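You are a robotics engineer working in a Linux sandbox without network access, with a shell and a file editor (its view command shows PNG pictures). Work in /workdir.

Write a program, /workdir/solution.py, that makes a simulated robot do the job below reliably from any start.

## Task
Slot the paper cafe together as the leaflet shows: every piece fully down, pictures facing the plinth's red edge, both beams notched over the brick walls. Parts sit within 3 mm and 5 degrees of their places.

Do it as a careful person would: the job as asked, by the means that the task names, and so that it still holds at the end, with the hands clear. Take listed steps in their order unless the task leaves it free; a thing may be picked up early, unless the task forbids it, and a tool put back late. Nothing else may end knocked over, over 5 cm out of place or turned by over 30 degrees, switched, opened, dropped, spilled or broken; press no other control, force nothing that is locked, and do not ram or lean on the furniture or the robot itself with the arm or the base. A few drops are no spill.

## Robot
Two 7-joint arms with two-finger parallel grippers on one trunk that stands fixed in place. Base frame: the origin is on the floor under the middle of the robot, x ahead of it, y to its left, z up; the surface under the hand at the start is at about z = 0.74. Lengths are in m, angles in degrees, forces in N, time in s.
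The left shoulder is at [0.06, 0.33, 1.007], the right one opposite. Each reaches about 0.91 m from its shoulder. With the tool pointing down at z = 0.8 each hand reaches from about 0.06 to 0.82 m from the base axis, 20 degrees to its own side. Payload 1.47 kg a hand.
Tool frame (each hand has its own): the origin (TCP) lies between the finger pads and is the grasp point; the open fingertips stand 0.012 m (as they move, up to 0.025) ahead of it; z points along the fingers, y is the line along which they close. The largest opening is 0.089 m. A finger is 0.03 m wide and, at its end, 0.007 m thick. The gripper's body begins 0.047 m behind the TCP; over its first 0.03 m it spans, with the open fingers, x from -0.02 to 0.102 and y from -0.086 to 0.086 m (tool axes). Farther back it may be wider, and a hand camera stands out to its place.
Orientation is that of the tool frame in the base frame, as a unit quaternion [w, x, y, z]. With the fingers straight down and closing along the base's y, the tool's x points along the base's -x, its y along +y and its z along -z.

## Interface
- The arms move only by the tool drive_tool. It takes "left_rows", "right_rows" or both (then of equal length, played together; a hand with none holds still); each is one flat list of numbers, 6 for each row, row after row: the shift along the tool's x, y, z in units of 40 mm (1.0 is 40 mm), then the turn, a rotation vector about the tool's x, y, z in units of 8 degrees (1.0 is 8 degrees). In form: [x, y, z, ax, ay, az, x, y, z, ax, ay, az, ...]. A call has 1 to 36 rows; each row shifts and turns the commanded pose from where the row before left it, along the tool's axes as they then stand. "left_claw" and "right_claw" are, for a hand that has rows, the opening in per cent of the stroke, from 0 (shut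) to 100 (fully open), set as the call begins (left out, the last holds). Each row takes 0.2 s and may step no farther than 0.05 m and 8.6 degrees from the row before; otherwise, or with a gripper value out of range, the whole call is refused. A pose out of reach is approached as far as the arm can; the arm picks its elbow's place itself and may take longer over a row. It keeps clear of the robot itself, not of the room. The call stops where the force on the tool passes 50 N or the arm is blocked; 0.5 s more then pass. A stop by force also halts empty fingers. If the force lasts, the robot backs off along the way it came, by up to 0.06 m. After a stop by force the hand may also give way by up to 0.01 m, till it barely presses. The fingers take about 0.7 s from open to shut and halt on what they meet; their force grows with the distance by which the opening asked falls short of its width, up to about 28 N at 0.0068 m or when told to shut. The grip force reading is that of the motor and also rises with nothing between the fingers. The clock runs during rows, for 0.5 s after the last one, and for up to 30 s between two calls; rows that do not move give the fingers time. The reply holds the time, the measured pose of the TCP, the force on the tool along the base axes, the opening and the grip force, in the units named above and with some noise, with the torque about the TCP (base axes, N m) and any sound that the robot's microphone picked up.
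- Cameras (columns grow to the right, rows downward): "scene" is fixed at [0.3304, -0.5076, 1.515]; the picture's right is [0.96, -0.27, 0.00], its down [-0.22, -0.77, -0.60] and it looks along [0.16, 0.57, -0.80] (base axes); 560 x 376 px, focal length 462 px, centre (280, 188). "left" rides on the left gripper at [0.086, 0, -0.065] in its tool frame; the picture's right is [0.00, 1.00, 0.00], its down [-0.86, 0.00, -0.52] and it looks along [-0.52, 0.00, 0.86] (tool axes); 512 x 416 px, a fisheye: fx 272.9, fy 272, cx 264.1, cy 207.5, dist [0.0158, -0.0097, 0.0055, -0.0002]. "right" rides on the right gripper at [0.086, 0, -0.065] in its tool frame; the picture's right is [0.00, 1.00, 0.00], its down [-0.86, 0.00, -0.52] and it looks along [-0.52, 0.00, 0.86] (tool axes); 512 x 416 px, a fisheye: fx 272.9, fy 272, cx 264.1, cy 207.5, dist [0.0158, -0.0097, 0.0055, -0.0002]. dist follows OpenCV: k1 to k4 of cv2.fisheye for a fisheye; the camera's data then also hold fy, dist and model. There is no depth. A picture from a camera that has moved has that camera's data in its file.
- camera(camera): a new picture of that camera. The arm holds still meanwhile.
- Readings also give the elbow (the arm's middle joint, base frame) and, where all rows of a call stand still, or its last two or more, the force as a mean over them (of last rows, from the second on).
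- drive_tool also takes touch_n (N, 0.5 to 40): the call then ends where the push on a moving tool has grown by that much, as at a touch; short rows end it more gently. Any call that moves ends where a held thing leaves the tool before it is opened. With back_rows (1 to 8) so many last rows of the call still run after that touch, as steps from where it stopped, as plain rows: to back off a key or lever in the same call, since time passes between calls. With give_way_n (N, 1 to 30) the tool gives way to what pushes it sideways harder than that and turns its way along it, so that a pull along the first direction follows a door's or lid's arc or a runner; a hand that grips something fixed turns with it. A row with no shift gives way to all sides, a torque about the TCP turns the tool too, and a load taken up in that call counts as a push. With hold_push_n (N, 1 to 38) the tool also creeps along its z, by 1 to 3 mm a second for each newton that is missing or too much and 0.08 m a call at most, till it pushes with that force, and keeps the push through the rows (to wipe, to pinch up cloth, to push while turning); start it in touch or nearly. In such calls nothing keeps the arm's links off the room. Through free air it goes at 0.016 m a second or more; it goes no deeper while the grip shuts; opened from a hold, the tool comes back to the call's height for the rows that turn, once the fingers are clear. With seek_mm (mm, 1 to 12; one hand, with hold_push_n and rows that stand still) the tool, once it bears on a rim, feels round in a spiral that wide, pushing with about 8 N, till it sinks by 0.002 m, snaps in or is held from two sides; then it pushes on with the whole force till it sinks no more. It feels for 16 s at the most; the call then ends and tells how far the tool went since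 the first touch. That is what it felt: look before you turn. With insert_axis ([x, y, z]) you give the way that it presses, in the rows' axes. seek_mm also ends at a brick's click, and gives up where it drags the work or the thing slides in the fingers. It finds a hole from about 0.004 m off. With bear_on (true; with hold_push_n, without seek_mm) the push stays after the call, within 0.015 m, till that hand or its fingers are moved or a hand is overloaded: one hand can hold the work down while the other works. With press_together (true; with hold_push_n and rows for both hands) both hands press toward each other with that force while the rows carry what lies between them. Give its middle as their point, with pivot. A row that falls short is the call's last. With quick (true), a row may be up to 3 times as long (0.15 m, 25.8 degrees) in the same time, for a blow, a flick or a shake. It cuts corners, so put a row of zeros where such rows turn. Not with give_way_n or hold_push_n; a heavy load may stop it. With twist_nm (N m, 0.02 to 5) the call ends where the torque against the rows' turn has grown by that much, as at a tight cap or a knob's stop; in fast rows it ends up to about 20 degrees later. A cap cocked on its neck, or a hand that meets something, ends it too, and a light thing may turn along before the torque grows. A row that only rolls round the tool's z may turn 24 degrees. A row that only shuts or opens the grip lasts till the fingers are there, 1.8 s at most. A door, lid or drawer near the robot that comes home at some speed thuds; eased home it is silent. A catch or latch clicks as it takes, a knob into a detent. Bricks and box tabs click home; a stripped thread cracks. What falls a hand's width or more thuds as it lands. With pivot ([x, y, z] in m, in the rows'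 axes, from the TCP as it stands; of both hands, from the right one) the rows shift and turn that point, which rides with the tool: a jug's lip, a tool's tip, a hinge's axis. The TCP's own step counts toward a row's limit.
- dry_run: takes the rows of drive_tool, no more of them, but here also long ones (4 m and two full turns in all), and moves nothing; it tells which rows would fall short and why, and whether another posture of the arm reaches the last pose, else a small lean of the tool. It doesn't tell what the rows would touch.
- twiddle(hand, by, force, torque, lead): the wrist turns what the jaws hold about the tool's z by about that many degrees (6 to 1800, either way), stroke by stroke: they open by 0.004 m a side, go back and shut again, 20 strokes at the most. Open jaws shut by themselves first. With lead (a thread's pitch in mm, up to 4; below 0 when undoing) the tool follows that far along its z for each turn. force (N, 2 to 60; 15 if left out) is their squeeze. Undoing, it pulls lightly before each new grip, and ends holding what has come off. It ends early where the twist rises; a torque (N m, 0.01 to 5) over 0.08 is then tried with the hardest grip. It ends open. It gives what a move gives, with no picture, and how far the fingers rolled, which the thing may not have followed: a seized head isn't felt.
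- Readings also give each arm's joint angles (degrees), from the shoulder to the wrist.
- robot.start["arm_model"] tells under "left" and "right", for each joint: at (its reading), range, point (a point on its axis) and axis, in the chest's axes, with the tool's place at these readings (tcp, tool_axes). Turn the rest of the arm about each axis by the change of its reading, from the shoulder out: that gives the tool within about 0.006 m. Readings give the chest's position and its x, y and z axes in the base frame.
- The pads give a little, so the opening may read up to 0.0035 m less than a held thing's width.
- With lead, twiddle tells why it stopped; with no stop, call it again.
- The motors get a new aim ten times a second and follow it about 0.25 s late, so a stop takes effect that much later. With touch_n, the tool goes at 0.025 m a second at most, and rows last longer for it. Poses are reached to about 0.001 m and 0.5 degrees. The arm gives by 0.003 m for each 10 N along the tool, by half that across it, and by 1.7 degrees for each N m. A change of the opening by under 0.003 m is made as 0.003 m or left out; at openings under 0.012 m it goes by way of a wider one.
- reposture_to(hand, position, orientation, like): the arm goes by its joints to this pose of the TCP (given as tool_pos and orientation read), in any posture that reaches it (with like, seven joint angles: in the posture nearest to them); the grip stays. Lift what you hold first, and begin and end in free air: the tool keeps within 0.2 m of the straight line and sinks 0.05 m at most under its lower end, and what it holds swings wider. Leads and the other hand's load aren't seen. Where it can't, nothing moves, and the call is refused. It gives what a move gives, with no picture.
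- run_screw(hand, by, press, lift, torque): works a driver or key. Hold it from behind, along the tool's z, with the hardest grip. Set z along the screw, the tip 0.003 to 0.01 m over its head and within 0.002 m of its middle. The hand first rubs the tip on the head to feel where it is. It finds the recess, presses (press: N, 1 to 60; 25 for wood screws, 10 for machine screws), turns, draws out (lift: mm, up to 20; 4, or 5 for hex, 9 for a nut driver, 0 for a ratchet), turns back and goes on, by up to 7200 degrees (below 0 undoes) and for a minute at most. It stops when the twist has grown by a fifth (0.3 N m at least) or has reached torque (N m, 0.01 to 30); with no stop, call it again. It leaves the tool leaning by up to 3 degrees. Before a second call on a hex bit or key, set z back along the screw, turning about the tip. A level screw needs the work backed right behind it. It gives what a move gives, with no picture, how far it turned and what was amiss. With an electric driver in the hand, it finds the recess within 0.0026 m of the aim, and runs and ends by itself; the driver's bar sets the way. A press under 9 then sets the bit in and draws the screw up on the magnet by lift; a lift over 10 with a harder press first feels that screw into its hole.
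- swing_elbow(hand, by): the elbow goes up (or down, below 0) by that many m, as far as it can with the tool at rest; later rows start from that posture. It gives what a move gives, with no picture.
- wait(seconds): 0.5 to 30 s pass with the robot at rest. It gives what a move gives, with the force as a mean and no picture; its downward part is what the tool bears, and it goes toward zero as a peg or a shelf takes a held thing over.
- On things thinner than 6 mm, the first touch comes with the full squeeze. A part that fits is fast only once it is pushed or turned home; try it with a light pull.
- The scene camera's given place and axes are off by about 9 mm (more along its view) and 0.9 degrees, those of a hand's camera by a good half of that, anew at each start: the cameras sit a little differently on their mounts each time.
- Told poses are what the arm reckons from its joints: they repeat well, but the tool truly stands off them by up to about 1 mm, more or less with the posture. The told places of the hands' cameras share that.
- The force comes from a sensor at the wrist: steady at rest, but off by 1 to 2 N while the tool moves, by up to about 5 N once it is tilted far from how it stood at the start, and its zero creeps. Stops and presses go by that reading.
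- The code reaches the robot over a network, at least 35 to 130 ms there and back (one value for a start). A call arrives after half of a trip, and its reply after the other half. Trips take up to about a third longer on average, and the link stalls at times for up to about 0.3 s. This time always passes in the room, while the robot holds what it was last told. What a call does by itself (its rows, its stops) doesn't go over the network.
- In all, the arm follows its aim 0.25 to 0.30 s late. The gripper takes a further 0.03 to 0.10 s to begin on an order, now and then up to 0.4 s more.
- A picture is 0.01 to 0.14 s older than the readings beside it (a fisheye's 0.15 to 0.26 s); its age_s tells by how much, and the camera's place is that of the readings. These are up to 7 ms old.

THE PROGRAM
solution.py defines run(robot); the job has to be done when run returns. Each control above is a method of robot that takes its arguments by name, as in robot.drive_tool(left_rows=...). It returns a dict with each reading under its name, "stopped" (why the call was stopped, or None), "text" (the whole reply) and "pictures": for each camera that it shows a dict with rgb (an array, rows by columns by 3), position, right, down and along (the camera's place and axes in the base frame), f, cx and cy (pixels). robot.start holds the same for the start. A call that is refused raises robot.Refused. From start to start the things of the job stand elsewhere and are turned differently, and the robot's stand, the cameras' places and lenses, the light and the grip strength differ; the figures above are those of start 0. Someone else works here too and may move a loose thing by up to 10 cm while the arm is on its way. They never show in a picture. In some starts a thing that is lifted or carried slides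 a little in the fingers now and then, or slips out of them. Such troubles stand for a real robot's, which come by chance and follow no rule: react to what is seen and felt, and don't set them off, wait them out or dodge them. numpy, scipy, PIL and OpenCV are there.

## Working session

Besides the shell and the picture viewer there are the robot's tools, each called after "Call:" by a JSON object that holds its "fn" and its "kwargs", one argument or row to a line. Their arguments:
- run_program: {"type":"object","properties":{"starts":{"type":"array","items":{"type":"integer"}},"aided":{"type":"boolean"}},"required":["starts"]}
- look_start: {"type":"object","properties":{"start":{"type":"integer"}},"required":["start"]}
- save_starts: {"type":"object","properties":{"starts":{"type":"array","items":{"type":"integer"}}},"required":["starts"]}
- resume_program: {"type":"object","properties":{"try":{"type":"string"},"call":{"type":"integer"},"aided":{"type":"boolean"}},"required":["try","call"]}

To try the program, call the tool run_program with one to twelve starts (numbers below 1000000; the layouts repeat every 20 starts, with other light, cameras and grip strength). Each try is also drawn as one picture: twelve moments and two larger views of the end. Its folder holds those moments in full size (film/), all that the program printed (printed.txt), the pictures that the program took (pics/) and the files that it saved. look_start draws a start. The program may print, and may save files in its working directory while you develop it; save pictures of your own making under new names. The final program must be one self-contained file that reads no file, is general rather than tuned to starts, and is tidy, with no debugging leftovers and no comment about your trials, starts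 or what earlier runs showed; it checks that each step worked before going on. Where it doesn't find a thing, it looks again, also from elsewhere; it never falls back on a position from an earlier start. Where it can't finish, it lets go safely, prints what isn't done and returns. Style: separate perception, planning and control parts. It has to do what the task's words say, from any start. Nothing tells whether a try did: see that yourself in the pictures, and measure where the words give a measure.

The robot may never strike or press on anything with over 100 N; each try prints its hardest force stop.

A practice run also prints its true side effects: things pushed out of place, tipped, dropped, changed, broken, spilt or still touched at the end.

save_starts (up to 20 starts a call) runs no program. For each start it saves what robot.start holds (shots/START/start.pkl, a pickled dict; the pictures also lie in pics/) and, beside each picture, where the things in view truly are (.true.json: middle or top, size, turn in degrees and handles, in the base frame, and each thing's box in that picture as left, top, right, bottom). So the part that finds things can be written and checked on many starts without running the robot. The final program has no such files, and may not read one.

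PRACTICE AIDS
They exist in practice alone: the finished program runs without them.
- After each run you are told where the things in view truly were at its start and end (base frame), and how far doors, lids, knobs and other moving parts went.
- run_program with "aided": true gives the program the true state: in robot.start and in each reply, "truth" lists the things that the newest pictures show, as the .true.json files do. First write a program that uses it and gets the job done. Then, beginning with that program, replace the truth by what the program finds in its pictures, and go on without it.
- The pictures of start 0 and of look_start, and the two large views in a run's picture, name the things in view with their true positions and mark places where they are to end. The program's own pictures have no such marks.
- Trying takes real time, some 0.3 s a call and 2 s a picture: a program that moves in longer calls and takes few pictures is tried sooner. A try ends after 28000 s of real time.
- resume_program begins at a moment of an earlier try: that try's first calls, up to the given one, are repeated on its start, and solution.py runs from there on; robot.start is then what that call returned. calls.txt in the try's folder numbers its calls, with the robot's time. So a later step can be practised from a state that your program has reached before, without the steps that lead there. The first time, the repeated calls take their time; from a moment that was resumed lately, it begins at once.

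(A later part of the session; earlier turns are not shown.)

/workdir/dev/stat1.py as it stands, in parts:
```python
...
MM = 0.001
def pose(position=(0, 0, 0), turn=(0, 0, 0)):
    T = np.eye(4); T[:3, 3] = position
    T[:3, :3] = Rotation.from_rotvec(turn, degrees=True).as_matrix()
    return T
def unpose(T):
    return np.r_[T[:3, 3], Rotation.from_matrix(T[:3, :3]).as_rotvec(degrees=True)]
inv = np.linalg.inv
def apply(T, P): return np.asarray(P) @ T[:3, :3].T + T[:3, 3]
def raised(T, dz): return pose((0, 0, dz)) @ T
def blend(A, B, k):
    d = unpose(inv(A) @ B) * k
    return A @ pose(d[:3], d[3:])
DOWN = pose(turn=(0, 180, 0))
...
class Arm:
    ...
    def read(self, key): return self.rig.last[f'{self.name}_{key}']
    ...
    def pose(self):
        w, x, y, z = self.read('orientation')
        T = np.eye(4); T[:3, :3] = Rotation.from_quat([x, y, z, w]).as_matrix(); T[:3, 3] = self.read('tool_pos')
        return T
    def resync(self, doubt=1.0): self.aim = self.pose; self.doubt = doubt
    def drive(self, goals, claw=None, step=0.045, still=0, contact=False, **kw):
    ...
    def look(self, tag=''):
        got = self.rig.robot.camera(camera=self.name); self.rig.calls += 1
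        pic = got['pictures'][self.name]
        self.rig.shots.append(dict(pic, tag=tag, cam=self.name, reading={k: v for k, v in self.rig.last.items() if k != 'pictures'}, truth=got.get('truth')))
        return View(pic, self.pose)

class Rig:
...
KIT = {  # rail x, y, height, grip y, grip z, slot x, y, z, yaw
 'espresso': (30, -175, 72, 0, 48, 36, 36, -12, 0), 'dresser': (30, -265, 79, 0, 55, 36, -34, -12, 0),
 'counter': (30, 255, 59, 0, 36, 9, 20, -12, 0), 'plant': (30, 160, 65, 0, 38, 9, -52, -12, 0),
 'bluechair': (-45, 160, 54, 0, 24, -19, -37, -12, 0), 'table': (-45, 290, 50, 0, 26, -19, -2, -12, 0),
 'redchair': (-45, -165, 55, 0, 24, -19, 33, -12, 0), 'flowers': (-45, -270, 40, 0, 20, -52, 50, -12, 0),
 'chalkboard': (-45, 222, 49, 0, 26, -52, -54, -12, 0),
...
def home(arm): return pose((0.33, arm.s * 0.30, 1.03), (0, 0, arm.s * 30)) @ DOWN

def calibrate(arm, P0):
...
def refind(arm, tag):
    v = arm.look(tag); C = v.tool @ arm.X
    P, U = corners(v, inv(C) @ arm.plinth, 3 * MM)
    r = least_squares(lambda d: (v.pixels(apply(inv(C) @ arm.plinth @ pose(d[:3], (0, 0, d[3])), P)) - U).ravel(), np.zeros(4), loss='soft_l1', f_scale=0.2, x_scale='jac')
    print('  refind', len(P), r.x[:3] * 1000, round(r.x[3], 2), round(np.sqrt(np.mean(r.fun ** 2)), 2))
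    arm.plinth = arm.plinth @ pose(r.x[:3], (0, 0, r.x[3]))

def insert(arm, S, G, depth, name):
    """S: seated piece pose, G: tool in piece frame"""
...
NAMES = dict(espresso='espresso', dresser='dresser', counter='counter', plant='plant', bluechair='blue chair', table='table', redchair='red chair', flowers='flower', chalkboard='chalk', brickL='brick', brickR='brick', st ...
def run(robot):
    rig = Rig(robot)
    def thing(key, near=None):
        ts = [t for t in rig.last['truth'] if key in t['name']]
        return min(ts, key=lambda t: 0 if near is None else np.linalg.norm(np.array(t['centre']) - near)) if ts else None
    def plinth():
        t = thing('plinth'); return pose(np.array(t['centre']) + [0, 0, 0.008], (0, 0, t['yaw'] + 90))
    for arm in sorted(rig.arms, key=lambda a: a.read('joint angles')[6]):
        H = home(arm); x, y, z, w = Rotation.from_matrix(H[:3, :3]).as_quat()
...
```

View /workdir/view/comp.png

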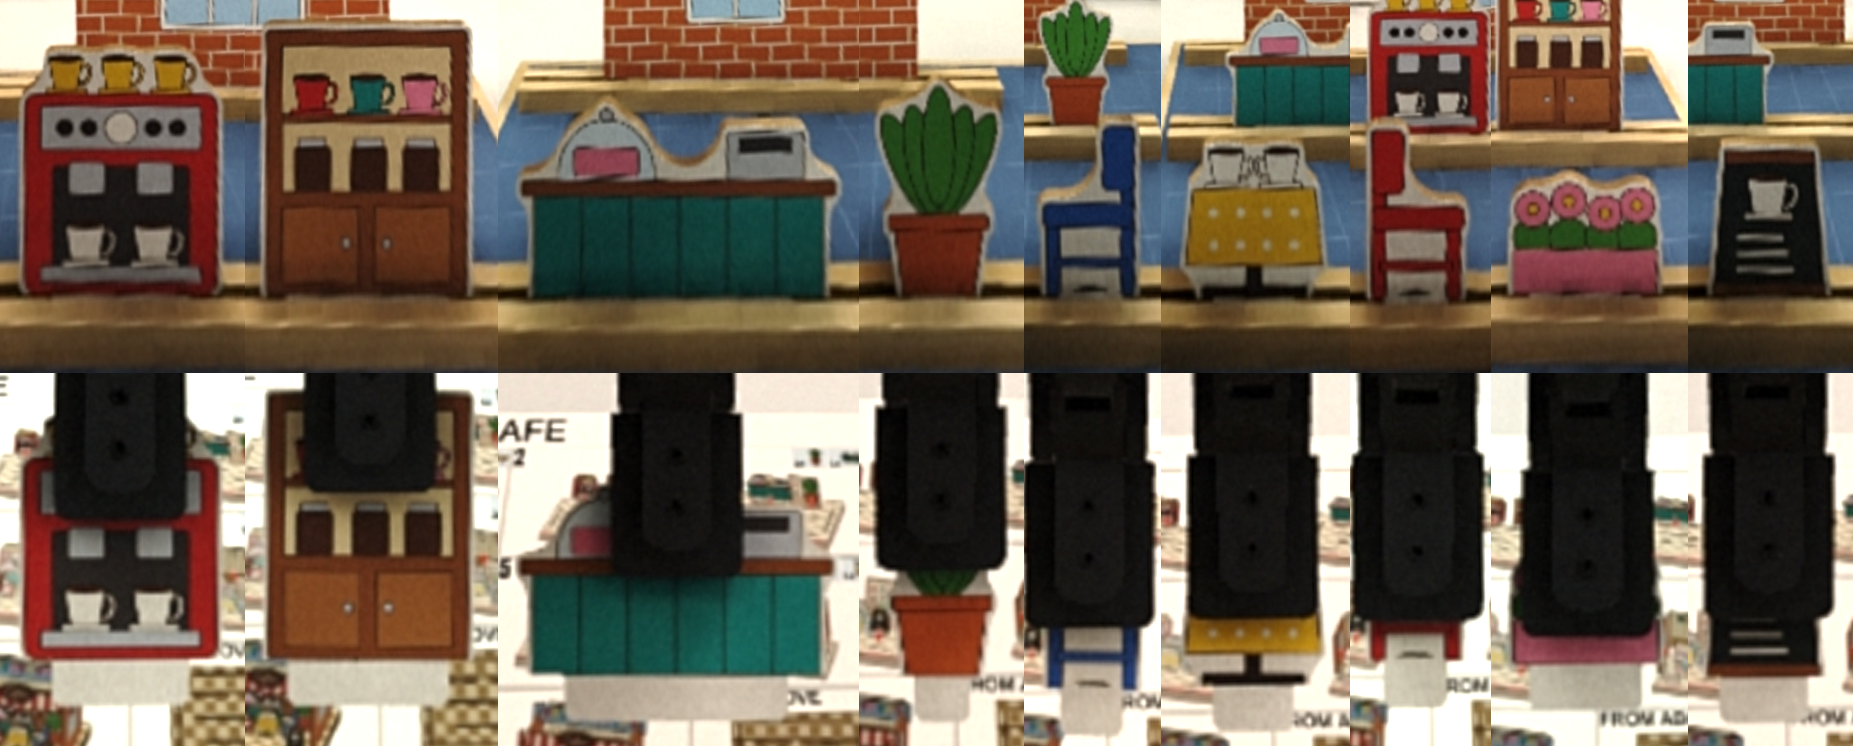

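```bash
cd /workdir; python - <<'E'
src=open('dev/stat1.py').read()
head=src[:src.index('def run(robot):')]
body='''
LANE = dict(espresso=33, dresser=33, plant=9, counter=9, bluechair=-19, table=-19, redchair=-42, flowers=-52, chalkboard=-72)
ORDER = 'espresso dresser plant counter bluechair table redchair flowers chalkboard brickL brickR striped bunting awning'.split()
def run(robot):
    rig = Rig(robot)
    rng = np.random.default_rng(int(abs(robot.start['left_tool_pos'][0] * 1e4 + robot.start['pictures']['scene']['rgb'].sum())))
    def thing(key, near=None):
        ts = [t for t in rig.last['truth'] if key in t['name']]
        return min(ts, key=lambda t: 0 if near is None else np.linalg.norm(np.array(t['centre']) - near)) if ts else None
    t = thing('plinth'); P0 = pose(np.array(t['centre']) + [0, 0, 0.008], (0, 0, t['yaw'] + 90))
    for arm in sorted(rig.arms, key=lambda a: a.read('joint angles')[6]):
        H = home(arm); x, y, z, w = Rotation.from_matrix(H[:3, :3]).as_quat()
        rig.last = robot.reposture_to(hand=arm.name, position=H[:3, 3].tolist(), orientation=[w, x, y, z], like=[20, -30, -10, 135, 0, 70, -130]); arm.resync(); rig.calls += 1
    robot.camera(camera='scene')
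    for arm in rig.arms: calibrate(arm, P0)
    def shot(arm, tag):
        arm.look(tag); rig.shots[-1].update(X=arm.X, plinth=arm.plinth)
    L, R = rig.arms
    print(robot.dry_run(left_rows=[0, 0, -3, 0, 0, 0]), robot.dry_run(left_rows=[-20, 0, 0, 0, 0, 0]), robot.dry_run(left_rows=[0, 0, 0, 0, 0, 15]))
    if abs(P0[0, 3] - 0.52) < 0.01:
        R.drive([pose((0.30, -0.02, 1.07), (0, 0, 0)) @ pose(turn=(0, -55, 0)) @ DOWN @ pose((-0.086, 0, 0.064))], claw=100)
        for yaw, claws in ((180, (0, 12, 30, 60, 100)), (90, (0, 100))):
            for c in claws:
                L.drive([pose((0.58, -0.02, 0.98), (0, 0, yaw)) @ DOWN], claw=c, still=5); shot(R, 'grip')
        R.drive([home(R)]); L.drive([home(L)])
    top = lambda T, z: raised(T, P0[2, 3] + z - T[2, 3])
    for name in ORDER:
        rx, ry, h, gy, gz, sx, sy, sz, syaw = KIT[name]; gz = max(14, h - 35)
        def reach(a): return max(np.linalg.norm(apply(P0, np.array(q) * MM)[:2] - [0.06, a.s * 0.33]) for q in ((rx, ry, 0), (sx, sy, 0)))
        arm, other = sorted(rig.arms, key=lambda a: reach(a) - 0.05 * a.s * np.sign(ry))
        G = pose((0, gy * MM, (gz + 25) * MM), (0, 0, arm.s * 90)) @ DOWN
        if np.linalg.norm(other.pose[:3, 3] - home(other)[:3, 3]) > 0.01: other.drive([home(other)])
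        Rl = arm.plinth @ pose((rx * MM, ry * MM, -0.016))
        arm.drive([top(Rl, 0.125 - gz * MM) @ G], claw=12)
        t = thing(NAMES[name], Rl[:3, 3])
        if t and (t['tilt'] > 6 or np.linalg.norm(t['centre'][:2] - Rl[:2, 3]) > 0.006): print(name, 'disturbed', t); continue
        if arm.drive([Rl @ G], step=0.015): arm.drive([raised(arm.aim, 0.1)]); continue
        arm.drive([], claw=0, still=3, contact=True)
        S = arm.plinth @ pose(np.array([sx, sy, sz]) * MM, (0, 0, arm.s * syaw))
        z = 0.036 if sz < 0 else 0.12
        way = [top(Rl, z)]
        if name in LANE: way += [arm.plinth @ pose((LANE[name] * MM, y * MM, z)) for y in (ry, sy)]
        if syaw: way += [arm.plinth @ pose((0.03, ry * MM, z), (0, 0, arm.s * 90))]
        way += [top(S, z)]
        drop = rng.random() < 0.62
        if drop:
            lens = np.array([np.linalg.norm(a[:3, 3] - b[:3, 3]) for a, b in zip(way, way[1:])]); d = rng.random() ** 0.7 * lens.sum()
            i = int(np.searchsorted(np.cumsum(lens), d)); k = (d - lens[:i].sum()) / lens[i]
            at = blend(way[i], way[i + 1], k)
            arm.drive([w @ G for w in way[:i + 1]] + [at @ G])
            on = blend(way[i], way[i + 1], min(1, k + 0.04 / lens[i]))
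            arm.drive([on @ G], claw=20, step=0.02, still=3)
            arm.drive([top(arm.aim, 0.17)], claw=100)
            c = (inv(arm.plinth) @ at)[:3, 3] * [1, 1, 0]
            for yaw in (10, 80, 150, 220):
                T = arm.plinth @ pose(c, (0, 0, arm.s * yaw)) @ pose((-0.03, 0, 0.145)) @ DOWN
                arm.drive([T], still=1); shot(arm, name + '_drop'); rig.shots[-1]['at'] = at
            print(name, 'dropped at', c * 1000, thing(NAMES[name], at[:3, 3]))
            arm.drive([blend(arm.aim, top(Rl, 0.15) @ G, 0.5)])
            continue
        if arm.drive([w @ G for w in way]) or arm.read('finger_gap') < 0.002: print(name, 'LOST'); arm.drive([top(arm.aim, 0.17)]); continue
        refind(arm, name + '_own'); rig.shots[-1].update(X=arm.X, plinth=arm.plinth)
        S = arm.plinth @ pose(np.array([sx, sy, sz]) * MM, (0, 0, arm.s * syaw))
        t = thing(NAMES[name], arm.pose[:3, 3]); G0 = G
        off = apply(G @ inv(arm.pose), t['centre']) * 1000 - [0, 0, h / 2]
        if off[2] < -2: G = pose((0, 0, -off[2] * MM)) @ G
        insert(arm, S, G, 12 if sz < 0 else 20, name)
        arm.drive([], claw=12, still=3, contact=True)
        if h > 70 and thing(NAMES[name], arm.pose[:3, 3])['foot_top_z'][0] < 0.757:
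            for variant in 'ABCDE' * 2:
                dx = rng.uniform(-0.4, 0.4)
                arm.drive([S @ pose((dx * MM, 0, 0)) @ G0], claw=12, still=1); arm.drive([], claw=0, still=3, contact=True)
                if variant in 'AE': arm.drive([raised(arm.aim, -0.002)], step=0.001, touch_n=4, contact=True)
                if variant == 'B': arm.drive([raised(arm.aim, 0.001)], contact=True)
                if variant == 'D': arm.drive([raised(arm.aim, -0.003)], step=0.001, contact=True)
                arm.drive([], still=3, contact=True); F = arm.read('mean force'); rel = unpose(inv(S) @ arm.pose @ inv(G0)) * [1000, 1000, 1000, 1, 1, 1]
                arm.drive([], claw=20 if variant != 'E' else 6, still=2, contact=True); t1 = thing(NAMES[name], arm.pose[:3, 3])
                arm.drive([], still=6, contact=True); t2 = thing(NAMES[name], arm.pose[:3, 3])
                print('  release', name, variant, round(dx, 1), 'F', F, 'rel', rel, t1['tilt'], t2['tilt'], np.round(apply(inv(S), t2['centre'])[0] * 1000))
                arm.resync()
        arm.drive([top(arm.aim, 0.16)], step=0.02)
    for arm in rig.arms: arm.drive([home(arm)])
    pickle.dump(rig.shots, open('shots.pkl', 'wb'))
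'''
open('dev/drop1.py','w').write(head+body)
E
cp dev/drop1.py solution.py
```

```text
(no output)
```

Call:
{"fn": "run_program", "kwargs": {
  "starts": [14,9,15],
  "aided": true
}}

```text
start 14: the program ran to its end; ended at 583 s after 389 calls; force stops 0; side effects: none; picture: runs/012_start14/film.png
truly, at the start (base frame, m): espresso machine cutout middle [0.55, -0.215, 0.787], turned -90.0 degrees; dresser cutout middle [0.55, -0.305, 0.79], turned -90.0 degrees; counter cutout middle [0.55, 0.215, 0.781], turned -90.0 degrees; pot plant cutout middle [0.55, 0.12, 0.783], turned -90.0 degrees; red chair cutout middle [0.475, -0.205, 0.778], turned -90.0 degrees; round table cutout middle [0.475, 0.25, 0.776], turned -90.0 degrees; blue chair cutout middle [0.475, 0.12, 0.778], turned -90.0 degrees; flower box cutout middle [0.475, -0.31, 0.771], turned -90.0 degrees; chalkboard cutout middle [0.475, 0.182, 0.775], turned -90.0 degrees; striped wall cutout middle [0.647, -0.04, 0.807], turned -90.0 degrees; brick wall cutout middle [0.64, 0.182, 0.807], turned -90.0 degrees; brick wall cutout middle [0.64, -0.262, 0.807], turned -90.0 degrees; bunting beam cutout middle [0.41, 0.182, 0.764], turned -90.0 degrees; awning beam cutout middle [0.41, -0.262, 0.77], turned -90.0 degrees; chequered plinth middle [0.52, -0.04, 0.759], turned -90.0 degrees; blue project board middle [0.525, -0.04, 0.751], turned -90.0 degrees
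truly, at the end (base frame, m): espresso machine cutout middle [0.554, -0.003, 0.792], turned -90.0 degrees; counter cutout middle [0.526, -0.019, 0.785], turned -90.0 degrees; pot plant cutout middle [0.501, 0.096, 0.759], turned -93.0 degrees; red chair cutout middle [0.5, -0.007, 0.783], turned -90.0 degrees; round table cutout middle [0.499, -0.041, 0.78], turned -90.0 degrees; blue chair cutout middle [0.5, -0.076, 0.783], turned -90.0 degrees; flower box cutout middle [0.466, 0.011, 0.776], turned -90.0 degrees; chalkboard cutout middle [0.467, -0.093, 0.78], turned -90.0 degrees; striped wall cutout middle [0.656, -0.041, 0.762], turned -90.0 degrees; brick wall cutout middle [0.519, 0.043, 0.811], turned 0.0 degrees; brick wall cutout middle [0.521, -0.188, 0.766], turned 180.0 degrees; bunting beam cutout middle [0.537, -0.015, 0.827], turned -84.0 degrees; awning beam cutout middle [0.431, -0.101, 0.762], turned -92.0 degrees; chequered plinth middle [0.519, -0.039, 0.759], turned -90.0 degrees; blue project board middle [0.523, -0.04, 0.751], turned -90.0 degrees
-0.2 ] 0.25 0.31
  refind 35 [ 0.44 -0.03  0.36] -0.01 0.35
  refind 40 [-0.65 -0.51  0.07] -0.17 0.32
  refind 35 [ 0.19 -1.4   0.76] -0.1 0.31
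redchair pokes [ 0.73 -0.2  11.45] [-0.17  0.1  11.15] [-0.2   0.55 10.95] [ 1.44 -0.3  11.65] [-1.07  1.23  9.25] [-1.07  0.33  0.25] 6 F [-1.4, -0.5, 4.6] call 202
  refind 32 [-1.54  0.55 -0.7 ] 0.17 0.25
  refind 29 [ 0.86  0.92 -0.3 ] 0.18 0.35
chalkboard pokes [-0.9   0.25 11.5 ] [ 1.11 -0.24 12.8 ] [-0.7  -0.25 11.7 ] [ 1.5  -0.06 12.7 ] [-1.45  0.2   7.8 ] [-0.75 -0.3   1.  ] 6 F [0.1, 0.1, 0.1] call 231
  refind 21 [ 0.95 -0.41  0.58] 0.11 0.21
brickL pokes [-0.34 -0.1  10.92] [ 0.77  0.41 11.32] [-0.74 -0.5  11.02] [ 0.75 -0.11 11.62] [-0.72  0.32 10.92] [ 0.16  0.19 10.82] 11 F [0.2, 0.1, 0.0] call 260
  release brickL A 0.0 F [-0.16, -0.04, -0.15] rel [0.16 0.3  0.42 0.   0.11 0.3 ] 7 7 -1.0
  release brickL B -0.1 F [0.07, -0.93, -0.4] rel [ 0.37 -0.11  0.42 -0.23 -0.23 -0.04] 8 8 -5.0
  release brickL C 0.1 F [-0.04, -0.23, -0.27] rel [-0.05  0.62 -0.68  0.46  0.34 -0.04] 8 8 2.0
  release brickL D -0.0 F [-1.85, 1.82, 4.77] rel [-0.65 -0.6   0.22 -0.11  0.23 -0.04] 8 8 -5.0
  release brickL E -0.3 F [-0.17, 0.36, -0.14] rel [ 0.17 -0.1  -3.18 -0.23 -0.34 -0.04] 7 7 -2.0
  release brickL A -0.1 F [-0.07, 0.35, -0.46] rel [-0.45  0.   -0.18 -0.11  0.23 -0.04] 7 7 -1.0
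  release brickL B 0.1 F [-0.07, 0.14, -0.43] rel [-0.34  0.72  0.52  0.34  0.11 -0.04] 8 8 -5.0
  release brickL C 0.0 F [-0.08, -0.35, -0.4] rel [ 0.05 -0.3   0.72 -0.11  0.34 -0.04] 8 8 2.0
  release brickL D -0.4 F [-0.26, 0.53, 3.15] rel [-0.14  0.43 -0.87  0.69  0.11 -0.04] 0 0 -1.0
  release brickL E 0.1 F [0.68, 0.29, 2.23] rel [ 0.17 -0.29  0.02  0.11 -0.23 -0.04] 1 0 -1.0
brickR dropped at [  3.07 -94.52   0.  ] {'name': 'brick wall cutout', 'centre': [0.521, -0.189, 0.766], 'size': [0.12, 0.003, 0.112], 'yaw': -180.0, 'tilt': 90, 'foot_top_z': [0.765, 0.768]}
striped dropped at [85.03  0.    0.  ] {'name': 'striped wall cutout', 'centre': [0.655, -0.041, 0.763], 'size': [0.148, 0.003, 0.112], 'yaw': -90.0, 'tilt': 113, 'foot_top_z': [0.74, 0.786]}
bunting dropped at [21.88 26.82  0.  ] {'name': 'bunting beam cutout', 'centre': [0.538, -0.015, 0.827], 'size': [0.182, 0.003, 0.027], 'yaw': -84.0, 'tilt': 76, 'foot_top_z': [0.766, 0.889]}
awning dropped at [-61.79 -69.09   0.  ] {'name': 'awning beam cutout', 'centre': [0.431, -0.101, 0.762], 'size': [0.182, 0.003, 0.038], 'yaw': -92.0, 'tilt': 119, 'foot_top_z': [0.749, 0.774]}

start 9: the program ran to its end; ended at 548 s after 377 calls; force stops 0; side effects: none; picture: runs/012_start9/film.png
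truly, at the start (base frame, m): espresso machine cutout middle [0.5, -0.215, 0.787], turned -90.0 degrees; dresser cutout middle [0.5, -0.305, 0.79], turned -90.0 degrees; counter cutout middle [0.5, 0.215, 0.781], turned -90.0 degrees; pot plant cutout middle [0.5, 0.12, 0.783], turned -90.0 degrees; red chair cutout middle [0.425, -0.205, 0.778], turned -90.0 degrees; round table cutout middle [0.425, 0.25, 0.776], turned -90.0 degrees; blue chair cutout middle [0.425, 0.12, 0.778], turned -90.0 degrees; flower box cutout middle [0.425, -0.31, 0.771], turned -90.0 degrees; chalkboard cutout middle [0.425, 0.182, 0.775], turned -90.0 degrees; striped wall cutout middle [0.597, -0.04, 0.807], turned -90.0 degrees; brick wall cutout middle [0.59, 0.182, 0.807], turned -90.0 degrees; brick wall cutout middle [0.59, -0.262, 0.807], turned -90.0 degrees; bunting beam cutout middle [0.36, 0.182, 0.764], turned -90.0 degrees; awning beam cutout middle [0.36, -0.262, 0.77], turned -90.0 degrees; chequered plinth middle [0.47, -0.04, 0.759], turned -90.0 degrees; blue project board middle [0.475, -0.04, 0.751], turned -90.0 degrees
truly, at the end (base frame, m): dresser cutout middle [0.461, -0.112, 0.768], turned -90.0 degrees; counter cutout middle [0.479, -0.014, 0.791], turned -89.0 degrees; red chair cutout middle [0.437, 0.004, 0.78], turned -84.0 degrees; round table cutout middle [0.452, 0.069, 0.776], turned -92.0 degrees; blue chair cutout middle [0.453, -0.075, 0.784], turned -91.0 degrees; flower box cutout middle [0.372, -0.114, 0.756], turned -70.0 degrees; chalkboard cutout middle [0.427, -0.067, 0.768], turned -91.0 degrees; striped wall cutout middle [0.536, -0.046, 0.772], turned -90.0 degrees; brick wall cutout middle [0.299, 0.35, 0.741], turned -149.0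 degrees; brick wall cutout middle [0.512, -0.113, 0.784], turned 169.0 degrees; bunting beam cutout middle [0.387, 0.144, 0.764], turned -91.0 degrees; awning beam cutout middle [0.362, -0.135, 0.761], turned -68.0 degrees; chequered plinth middle [0.471, -0.04, 0.759], turned -90.0 degrees; blue project board middle [0.476, -0.04, 0.751], turned -90.0 degrees
aw': -73.0, 'tilt': 90, 'foot_top_z': [0.767, 0.792]}
flowers dropped at [-52.   -90.72   0.  ] {'name': 'flower box cutout', 'centre': [0.388, -0.127, 0.763], 'size': [0.039, 0.003, 0.04], 'yaw': -93.0, 'tilt': 124, 'foot_top_z': [0.75, 0.776]}
chalkboard dropped at [-72.   -23.61   0.  ] {'name': 'chalkboard cutout', 'centre': [0.398, -0.067, 0.791], 'size': [0.031, 0.003, 0.049], 'yaw': -90.0, 'tilt': 1, 'foot_top_z': [0.767, 0.816]}
  refind 28 [2.5  0.12 1.02] 0.32 0.28
brickL pokes [0.11 0.56 7.75] [0.11 0.56 7.75] [-0.18 -0.65  9.45] [0.41 0.36 7.95] [ 0.12 -0.04  8.65] [0.02 0.16 8.25] 12 F [0.0, 0.4, 0.4] call 234
  release brickL A 0.3 F [0.02, 0.49, 0.23] rel [ 0.01  0.47  0.05  0.34  0.23 -0.14] 0 0 0.0
  release brickL B 0.0 F [0.12, 0.24, 0.08] rel [ 0.32  0.56  0.95  0.   -0.34 -0.14] 3 3 -2.0
  release brickL C -0.1 F [-0.07, 1.03, 0.02] rel [-0.19 -1.04 -0.35 -0.11  0.23 -0.14] 0 0 0.0
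  release brickL D 0.2 F [-2.26, 1.63, 6.6] rel [ 0.02  1.17  0.55  0.34 -0.23  0.31] 0 0 0.0
  release brickL E -0.2 F [0.21, 0.42, 0.22] rel [-0.19 -0.44 -3.25 -0.11  0.11 -0.14] 0 0 0.0
  release brickL A 0.1 F [0.08, 0.24, 0.01] rel [-0.29 -0.65 -0.35 -0.11  0.11 -0.14] 3 3 -3.0
  release brickL B -0.0 F [0.07, -0.14, -0.09] rel [ 0.31  0.66  0.65 -0.    0.11  0.31] 0 0 0.0
  release brickL C 0.1 F [0.39, 0.86, 0.0] rel [ 0.03 -0.55  0.65 -0.11 -0.34 -0.14] 3 3 -3.0
  release brickL D 0.2 F [-2.2, 0.96, 6.35] rel [-0.19  0.37 -0.05  0.23  0.11 -0.14] 0 0 0.0
  release brickL E 0.1 F [0.27, -0.09, -0.07] rel [ 0.43  0.06 -2.85  0.   -0.34 -0.14] 0 0 0.0
  refind 26 [1.04 0.72 0.1 ] -0.34 0.26
brickR pokes [ 0.68 -0.57 14.91] [ 1.08  0.43 15.21] [-1.23  0.01 15.21] [ 0.36 -0.28 14.91] [-0.11 -0.18 15.11] [-0.22  0.62 15.01] 11 F [0.2, 0.2, 2.1] call 322
striped dropped at [69.85  0.    0.  ] {'name': 'striped wall cutout', 'centre': [0.536, -0.046, 0.772], 'size': [0.148, 0.003, 0.112], 'yaw': -90.0, 'tilt': 78, 'foot_top_z': [0.758, 0.787]}
  !! 344 499.1 stopped in row 8 (left hand): the held thing left the tool; the commanded pose is now the measured one [430.8  82.  927. ]
bunting dropped at [-3.09 63.78  0.  ] {'name': 'bunting beam cutout', 'centre': [0.388, 0.144, 0.764], 'size': [0.182, 0.003, 0.027], 'yaw': -91.0, 'tilt': 0, 'foot_top_z': [0.751, 0.778]}
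awning dropped at [ -74.07 -108.04    0.  ] {'name': 'awning beam cutout', 'centre': [0.362, -0.135, 0.761], 'size': [0.182, 0.003, 0.038], 'yaw': -68.0, 'tilt': 89, 'foot_top_z': [0.751, 0.771]}

start 15: the program crashed; ended at 41 s after 32 calls; force stops 0; side effects: none; picture: runs/012_start15/film.png
truly, at the start (base frame, m): espresso machine cutout middle [0.55, -0.165, 0.787], turned -90.0 degrees; dresser cutout middle [0.55, -0.255, 0.79], turned -90.0 degrees; counter cutout middle [0.55, 0.265, 0.781], turned -90.0 degrees; pot plant cutout middle [0.55, 0.17, 0.783], turned -90.0 degrees; red chair cutout middle [0.475, -0.155, 0.778], turned -90.0 degrees; round table cutout middle [0.475, 0.3, 0.776], turned -90.0 degrees; blue chair cutout middle [0.475, 0.17, 0.778], turned -90.0 degrees; flower box cutout middle [0.475, -0.26, 0.771], turned -90.0 degrees; chalkboard cutout middle [0.475, 0.232, 0.775], turned -90.0 degrees; striped wall cutout middle [0.647, 0.01, 0.807], turned -90.0 degrees; brick wall cutout middle [0.64, 0.232, 0.807], turned -90.0 degrees; brick wall cutout middle [0.64, -0.212, 0.807], turned -90.0 degrees; bunting beam cutout middle [0.41, 0.232, 0.764], turned -90.0 degrees; awning beam cutout middle [0.41, -0.212, 0.77], turned -90.0 degrees; chequered plinth middle [0.52, 0.01, 0.759], turned -90.0 degrees; blue project board middle [0.525, 0.01, 0.751], turned -90.0 degrees
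truly, at the end (base frame, m): espresso machine cutout middle [0.55, -0.165, 0.787], turned -90.0 degrees; dresser cutout middle [0.55, -0.255, 0.79], turned -90.0 degrees; counter cutout middle [0.55, 0.265, 0.781], turned -90.0 degrees; pot plant cutout middle [0.55, 0.17, 0.783], turned -90.0 degrees; red chair cutout middle [0.475, -0.155, 0.778], turned -90.0 degrees; round table cutout middle [0.475, 0.3, 0.776], turned -90.0 degrees; blue chair cutout middle [0.475, 0.17, 0.778], turned -90.0 degrees; flower box cutout middle [0.475, -0.26, 0.771], turned -90.0 degrees; chalkboard cutout middle [0.475, 0.232, 0.775], turned -90.0 degrees; striped wall cutout middle [0.647, 0.01, 0.807], turned -90.0 degrees; brick wall cutout middle [0.64, 0.232, 0.807], turned -90.0 degrees; brick wall cutout middle [0.64, -0.212, 0.807], turned -90.0 degrees; bunting beam cutout middle [0.41, 0.232, 0.764], turned -90.0 degrees; awning beam cutout middle [0.41, -0.212, 0.77], turned -90.0 degrees; chequered plinth middle [0.52, 0.01, 0.759], turned -90.0 degrees; blue project board middle [0.525, 0.01, 0.751], turned -90.0 degrees
alibrate(arm, P0)
                         ~~~~~~~~~^^^^^^^^^
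  File "solution.py", line 126, in calibrate
    v = arm.look('cal'); T, P, U = pnp(v, inv(v.told) @ P0); obs.append((v, T, len(P)))
                                   ~~~^^^^^^^^^^^^^^^^^^^^^
  File "solution.py", line 57, in pnp
    r = least_squares(lambda d: (view.pixels(apply(T @ pose(d[:3], d[3:]), P)) - U).ravel(), np.zeros(6), loss='soft_l1', f_scale=0.2, x_scale=[1e-3] * 3 + [.3] * 3)
    return func(*args, **kwargs)
    vector_fun = VectorFunction(
        fun_wrapped,
    ...<6 lines>...
        workers=workers
    )
    self._update_fun()
    ~~~~~~~~~~~~~~~~^^
    self.f = self.fun_wrapped(xp_copy(self.x))
             ~~~~~~~~~~~~~~~~^^^^^^^^^^^^^^^^^
    return np.atleast_1d(self.fun(x))
                         ~~~~~~~~^^^
    return self.f(x, *self.args, **self.kwargs)
           ~~~~~~^^^^^^^^^^^^^^^^^^^^^^^^^^^^^^
  File "solution.py", line 57, in <lambda>
    r = least_squares(lambda d: (view.pixels(apply(T @ pose(d[:3], d[3:]), P)) - U).ravel(), np.zeros(6), loss='soft_l1', f_scale=0.2, x_scale=[1e-3] * 3 + [.3] * 3)
                                             ~~~~~^^^^^^^^^^^^^^^^^^^^^^^^^^^
  File "solution.py", line 16, in apply
    def apply(T, P): return np.asarray(P) @ T[:3, :3].T + T[:3, 3]
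                            ~~~~~~~~~~~~~~^~~~~~~~~~~~~
ValueError: matmul: Input operand 1 has a mismatch in its core dimension 0, with gufunc signature (n?,k),(k,m?)->(n?,m?) (size 3 is different from 0)
```

```bash
cd /workdir; cut -c1-700 runs/012_start14/printed.txt | head -50; echo; grep -v "^{" runs/012_start9/printed.txt | cut -c1-220 | head -24; ls runs/012_start15/pics; head -c 600 runs/012_start15/printed.txt
cat > dev/t8.py <<'E'
import sys; sys.path.insert(0,'dev')
from proto import *
for st in ('14','9'):
    S=pickle.load(open(f'runs/012_start{st}/shots.pkl','rb'))
    ims=[cv2.putText(s['rgb'][::-1,::-1].copy(),s['tag'],(5,410),0,0.6,(255,255,0),2) for s in S if s['tag'].endswith('_drop')]
    ims=[im for i,im in enumerate(ims) if i%4 in(0,2)]
    ims+=[np.zeros_like(ims[0])]*(-len(ims)%4)
    cv2.imwrite(f'view/drop{st}.png',np.vstack([np.hstack(ims[i:i+4]) for i in range(0,len(ims),4)])[...,::-1])
E
python dev/t8.py
```

```text
left mount [ 4.   -0.4   3.91] [-0.4   0.32  0.11] plinth [-0.25  0.79 -1.12] 0.02 rms [2.1  1.1  1.65 0.63 0.54 0.85] [55, 58, 56, 61, 57, 58, 63, 55]
right mount [3.83 1.44 5.09] [-0.51 -0.28  0.07] plinth [ 0.36  0.05 -1.31] 0.05 rms [0.45 0.48 1.06 1.01 0.69 0.71] [55, 61, 59, 60, 60, 58, 63, 57]
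{'stopped': None, 'text': 'every row is in reach', 'every row is in reach': '', 'truth': [{'name': 'espresso machine cutout', 'centre': [0.55, -0.215, 0.787], 'size': [0.051, 0.003, 0.072], 'yaw': -90.0, 'tilt': 0, 'foot_top_z': [0.751, 0.823]}, {'name': 'dresser cutout', 'centre': [0.55, -0.305, 0.79], 'size': [0.053, 0.003, 0.079], 'yaw': -90.0, 'tilt': 0, 'foot_top_z': [0.751, 0.83]}, {'name': 'counter cutout', 'centre': [0.55, 0.215, 0.781], 'size': [0.08, 0.003, 0.059], 'yaw': -90.0, 'tilt': 0, 'foot_top_z': [0.751, 0.81]}, {'name': 'pot plant cutout', 'centre': [0.55, 0.12, 0.783], 'size': [0.031, 0.003, 0.065], 'yaw': -90.0, 'tilt': 0, 'foot_top_z': [0.751, 0.816]}, {'name': 'red chai
  refind 43 [-0.44 -0.02  0.1 ] -0.06 0.26
espresso pokes [0.32 0.06 9.31] [ 0.02 -0.24  8.81] [ 0.36 -0.13  9.21] [ 0.44 -0.02  0.31] 4 F [-1.4, -0.4, 3.7] call 64
  release espresso A 0.2 F [-0.16, -0.06, 0.09] rel [ 0.44 -0.02  0.11 -0.08 -0.24  0.17] 1 1 -1.0
  release espresso B -0.3 F [-0.25, -0.11, -0.05] rel [-0.3   0.07  1.01 -0.    0.16  0.17] 1 0 -1.0
  release espresso C 0.2 F [-1.25, -0.12, 0.11] rel [-0.43 -0.12 -0.09 -0.08 -0.08 -0.4 ] 1 0 -1.0
  release espresso D -0.4 F [-1.8, -0.86, 3.47] rel [ 0.37 -0.12 -0.09 -0.08 -0.08  0.17] 1 0 0.0
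  release espresso E -0.0 F [-0.09, -0.06, 0.32] rel [-0.03  0.08 -2.69 -0.08 -0.08  0.17] 0 0 0.0
  release espresso A 0.2 F [-0.21, -0.13, 0.25] rel [ 0.29  0.03 -0.29  0.24  0.08 -0.32] 1 0 0.0
  release espresso B -0.1 F [-0.05, 0.01, 0.04] rel [-0.7   0.15  0.81  0.16  0.16  0.17] 0 0 -1.0
  release espresso C -0.3 F [0.34, 0.18, 1.46] rel [-0.33 -0.59  0.71 -0.24 -0.08  0.17] 0 0 -1.0
  release espresso D -0.2 F [-2.81, -1.59, 5.09] rel [ 0.47  0.63 -0.69  0.24 -0.08  0.01] 0 0 0.0
  release espresso E -0.3 F [-0.04, -0.27, 0.35] rel [-0.62 -0.51 -2.79 -0.16 -0.   -0.15] 0 0 -1.0
dresser dropped at [  33.   -161.05    0.  ] {'name': 'dresser cutout', 'centre': [0.518, -0.2, 0.763], 'size': [0.053, 0.003, 0.079], 'yaw': -90.0, 'tilt': 90, 'foot_top_z': [0.762, 0.765]}
plant dropped at [  9.   143.36   0.  ] {'name': 'pot plant cutout', 'centre': [0.502, 0.096, 0.759], 'size': [0.031, 0.003, 0.065], 'yaw': -93.0, 'tilt': 77, 'foot_top_z': [0.75, 0.768]}
  refind 49 [-1.01  0.86 -0.2 ] 0.25 0.31
  refind 35 [ 0.44 -0.03  0.36] -0.01 0.35
  refind 40 [-0.65 -0.51  0.07] -0.17 0.32
  refind 35 [ 0.19 -1.4   0.76] -0.1 0.31
redchair pokes [ 0.73 -0.2  11.45] [-0.17  0.1  11.15] [-0.2   0.55 10.95] [ 1.44 -0.3  11.65] [-1.07  1.23  9.25] [-1.07  0.33  0.25] 6 F [-1.4, -0.5, 4.6] call 202
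  refind 32 [-1.54  0.55 -0.7 ] 0.17 0.25
  refind 29 [ 0.86  0.92 -0.3 ] 0.18 0.35
chalkboard pokes [-0.9   0.25 11.5 ] [ 1.11 -0.24 12.8 ] [-0.7  -0.25 11.7 ] [ 1.5  -0.06 12.7 ] [-1.45  0.2   7.8 ] [-0.75 -0.3   1.  ] 6 F [0.1, 0.1, 0.1] call 231
  refind 21 [ 0.95 -0.41  0.58] 0.11 0.21
brickL pokes [-0.34 -0.1  10.92] [ 0.77  0.41 11.32] [-0.74 -0.5  11.02] [ 0.75 -0.11 11.62] [-0.72  0.32 10.92] [ 0.16  0.19 10.82] 11 F [0.2, 0.1, 0.0] call 260
  release brickL A 0.0 F [-0.16, -0.04, -0.15] rel [0.16 0.3  0.42 0.   0.11 0.3 ] 7 7 -1.0
  release brickL B -0.1 F [0.07, -0.93, -0.4] rel [ 0.37 -0.11  0.42 -0.23 -0.23 -0.04] 8 8 -5.0
  release brickL C 0.1 F [-0.04, -0.23, -0.27] rel [-0.05  0.62 -0.68  0.46  0.34 -0.04] 8 8 2.0
  release brickL D -0.0 F [-1.85, 1.82, 4.77] rel [-0.65 -0.6   0.22 -0.11  0.23 -0.04] 8 8 -5.0
  release brickL E -0.3 F [-0.17, 0.36, -0.14] rel [ 0.17 -0.1  -3.18 -0.23 -0.34 -0.04] 7 7 -2.0
  release brickL A -0.1 F [-0.07, 0.35, -0.46] rel [-0.45  0.   -0.18 -0.11  0.23 -0.04] 7 7 -1.0
  release brickL B 0.1 F [-0.07, 0.14, -0.43] rel [-0.34  0.72  0.52  0.34  0.11 -0.04] 8 8 -5.0
  release brickL C 0.0 F [-0.08, -0.35, -0.4] rel [ 0.05 -0.3   0.72 -0.11  0.34 -0.04] 8 8 2.0
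  release brickL D -0.4 F [-0.26, 0.53, 3.15] rel [-0.14  0.43 -0.87  0.69  0.11 -0.04] 0 0 -1.0
  release brickL E 0.1 F [0.68, 0.29, 2.23] rel [ 0.17 -0.29  0.02  0.11 -0.23 -0.04] 1 0 -1.0
brickR dropped at [  3.07 -94.52   0.  ] {'name': 'brick wall cutout', 'centre': [0.521, -0.189, 0.766], 'size': [0.12, 0.003, 0.112], 'yaw': -180.0, 'tilt': 90, 'foot_top_z': [0.765, 0.768]}
striped dropped at [85.03  0.    0.  ] {'name': 'striped wall cutout', 'centre': [0.655, -0.041, 0.763], 'size': [0.148, 0.003, 0.112], 'yaw': -90.0, 'tilt': 113, 'foot_top_z': [0.74, 0.786]}
bunting dropped at [21.88 26.82  0.  ] {'name': 'bunting beam cutout', 'centre': [0.538, -0.015, 0.827], 'size': [0.182, 0.003, 0.027], 'yaw': -84.0, 'tilt': 76, 'foot_top_z': [0.766, 0.889]}
awning dropped at [-61.79 -69.09   0.  ] {'name': 'awning beam cutout', 'centre': [0.431, -0.101, 0.762], 'size': [0.182, 0.003, 0.038], 'yaw': -92.0, 'tilt': 119, 'foot_top_z': [0.749, 0.774]}

left mount [ 2.37 -2.74 -1.86] [ 0.02 -0.1   0.82] plinth [-0.15 -0.17 -0.9 ] -0.35 rms [1.63 1.73 2.12 0.94 0.4  1.47] [54, 58, 57, 63, 61, 59, 62, 58]
right mount [ 2.83  1.46 -4.67] [0.15 0.58 0.02] plinth [ 0.33 -0.55 -1.51] 0.05 rms [1.35 1.86 0.93 0.67 0.78 1.8 ] [54, 58, 55, 62, 59, 60, 61, 53]
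espresso dropped at [ 33.   -19.55   0.  ] {'name': 'espresso machine cutout', 'centre': [0.554, -0.036, 0.764], 'size': [0.051, 0.003, 0.072], 'yaw': -90.0, 'tilt': 109, 'foot_top_z': [0.751, 0.778]}
dresser dropped at [ 33.   -71.29   0.  ] {'name': 'dresser cutout', 'centre': [0.459, -0.11, 0.768], 'size': [0.053, 0.003, 0.079], 'yaw': -91.0, 'tilt': 90, 'foot_top_z': [0.767, 0.77]}
  refind 31 [-0.13  0.08 -0.45] 0.07 0.28
plant pokes [ 0.2   0.42 15.35] [ 0.05 -0.11 15.55] [-0.2  -0.09 15.55] [ 0.48  0.44 15.55] [-0.71  0.28 15.55] [ 0.11 -0.6  15.45] 11 F [0.7, 0.0, 0.7] call 94
counter dropped at [ 9.  37.3  0. ] {'name': 'counter cutout', 'centre': [0.479, -0.014, 0.791], 'size': [0.08, 0.003, 0.059], 'yaw': -90.0, 'tilt': 17, 'foot_top_z': [0.751, 0.831]}
  refind 26 [-0.14 -0.12 -0.22] -0.24 0.27
bluechair pokes [0.66 0.33 7.97] [0.77 0.13 3.17] [ 0.05 -0.17  9.37] [-0.03  0.03  8.97] [ 0.32 -0.32  9.47] [-0.04 -0.09  8.87] 20 F [0.2, 0.3, 0.4] call 147
table dropped at [-19.   113.95   0.  ] {'name': 'round table cutout', 'centre': [0.451, 0.069, 0.776], 'size': [0.037, 0.003, 0.05], 'yaw': -92.0, 'tilt': 0, 'foot_top_z': [0.751, 0.801]}
redchair dropped at [-32.23  33.     0.  ] {'name': 'red chair cutout', 'centre': [0.437, 0.031, 0.78], 'size': [0.025, 0.003, 0.055], 'yaw': -73.0, 'tilt': 90, 'foot_top_z': [0.767, 0.792]}
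flowers dropped at [-52.   -90.72   0.  ] {'name': 'flower box cutout', 'centre': [0.388, -0.127, 0.763], 'size': [0.039, 0.003, 0.04], 'yaw': -93.0, 'tilt': 124, 'foot_top_z': [0.75, 0.776]}
chalkboard dropped at [-72.   -23.61   0.  ] {'name': 'chalkboard cutout', 'centre': [0.398, -0.067, 0.791], 'size': [0.031, 0.003, 0.049], 'yaw': -90.0, 'tilt': 1, 'foot_top_z': [0.767, 0.816]}
  refind 28 [2.5  0.12 1.02] 0.32 0.28
brickL pokes [0.11 0.56 7.75] [0.11 0.56 7.75] [-0.18 -0.65  9.45] [0.41 0.36 7.95] [ 0.12 -0.04  8.65] [0.02 0.16 8.25] 12 F [0.0, 0.4, 0.4] call 234
  release brickL A 0.3 F [0.02, 0.49, 0.23] rel [ 0.01  0.47  0.05  0.34  0.23 -0.14] 0 0 0.0
  release brickL B 0.0 F [0.12, 0.24, 0.08] rel [ 0.32  0.56  0.95  0.   -0.34 -0.14] 3 3 -2.0
  release brickL C -0.1 F [-0.07, 1.03, 0.02] rel [-0.19 -1.04 -0.35 -0.11  0.23 -0.14] 0 0 0.0
  release brickL D 0.2 F [-2.26, 1.63, 6.6] rel [ 0.02  1.17  0.55  0.34 -0.23  0.31] 0 0 0.0
  release brickL E -0.2 F [0.21, 0.42, 0.22] rel [-0.19 -0.44 -3.25 -0.11  0.11 -0.14] 0 0 0.0
  release brickL A 0.1 F [0.08, 0.24, 0.01] rel [-0.29 -0.65 -0.35 -0.11  0.11 -0.14] 3 3 -3.0
  release brickL B -0.0 F [0.07, -0.14, -0.09] rel [ 0.31  0.66  0.65 -0.    0.11  0.31] 0 0 0.0
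  release brickL C 0.1 F [0.39, 0.86, 0.0] rel [ 0.03 -0.55  0.65 -0.11 -0.34 -0.14] 3 3 -3.0
  release brickL D 0.2 F [-2.2, 0.96, 6.35] rel [-0.19  0.37 -0.05  0.23  0.11 -0.14] 0 0 0.0
000_left.json
000_left.png
000_right.json
000_right.png
000_scene.json
000_scene.png
003_scene.json
003_scene.png
005_left.json
005_left.png
007_left.json
007_left.png
010_left.json
010_left.png
012_left.json
012_left.png
014_left.json
014_left.png
017_left.json
017_left.png
019_left.json
019_left.png
021_left.json
021_left.png
025_right.json
025_right.png
027_right.json
027_right.png
030_right.json
030_right.png
032_right.json
032_right.png
034_right.json
034_right.png
037_right.json
037_right.png
left mount [ 1.27  3.98 -3.15] [-0.22  0.43 -0.67] plinth [ 0.28 -0.29  0.8 ] -0.07 rms [0.33 0.62 0.8  0.71 0.53 0.63] [56, 61, 61, 62, 61, 60, 63, 55]
Traceback (most recent call last):
  File "solution.py", line 175, in run
    for arm in rig.arms: calibrate(arm, P0)
                         ~~~~~~~~~^^^^^^^^^
  File "solution.py", line 126, in calibrate
    v = arm.look('cal')
```

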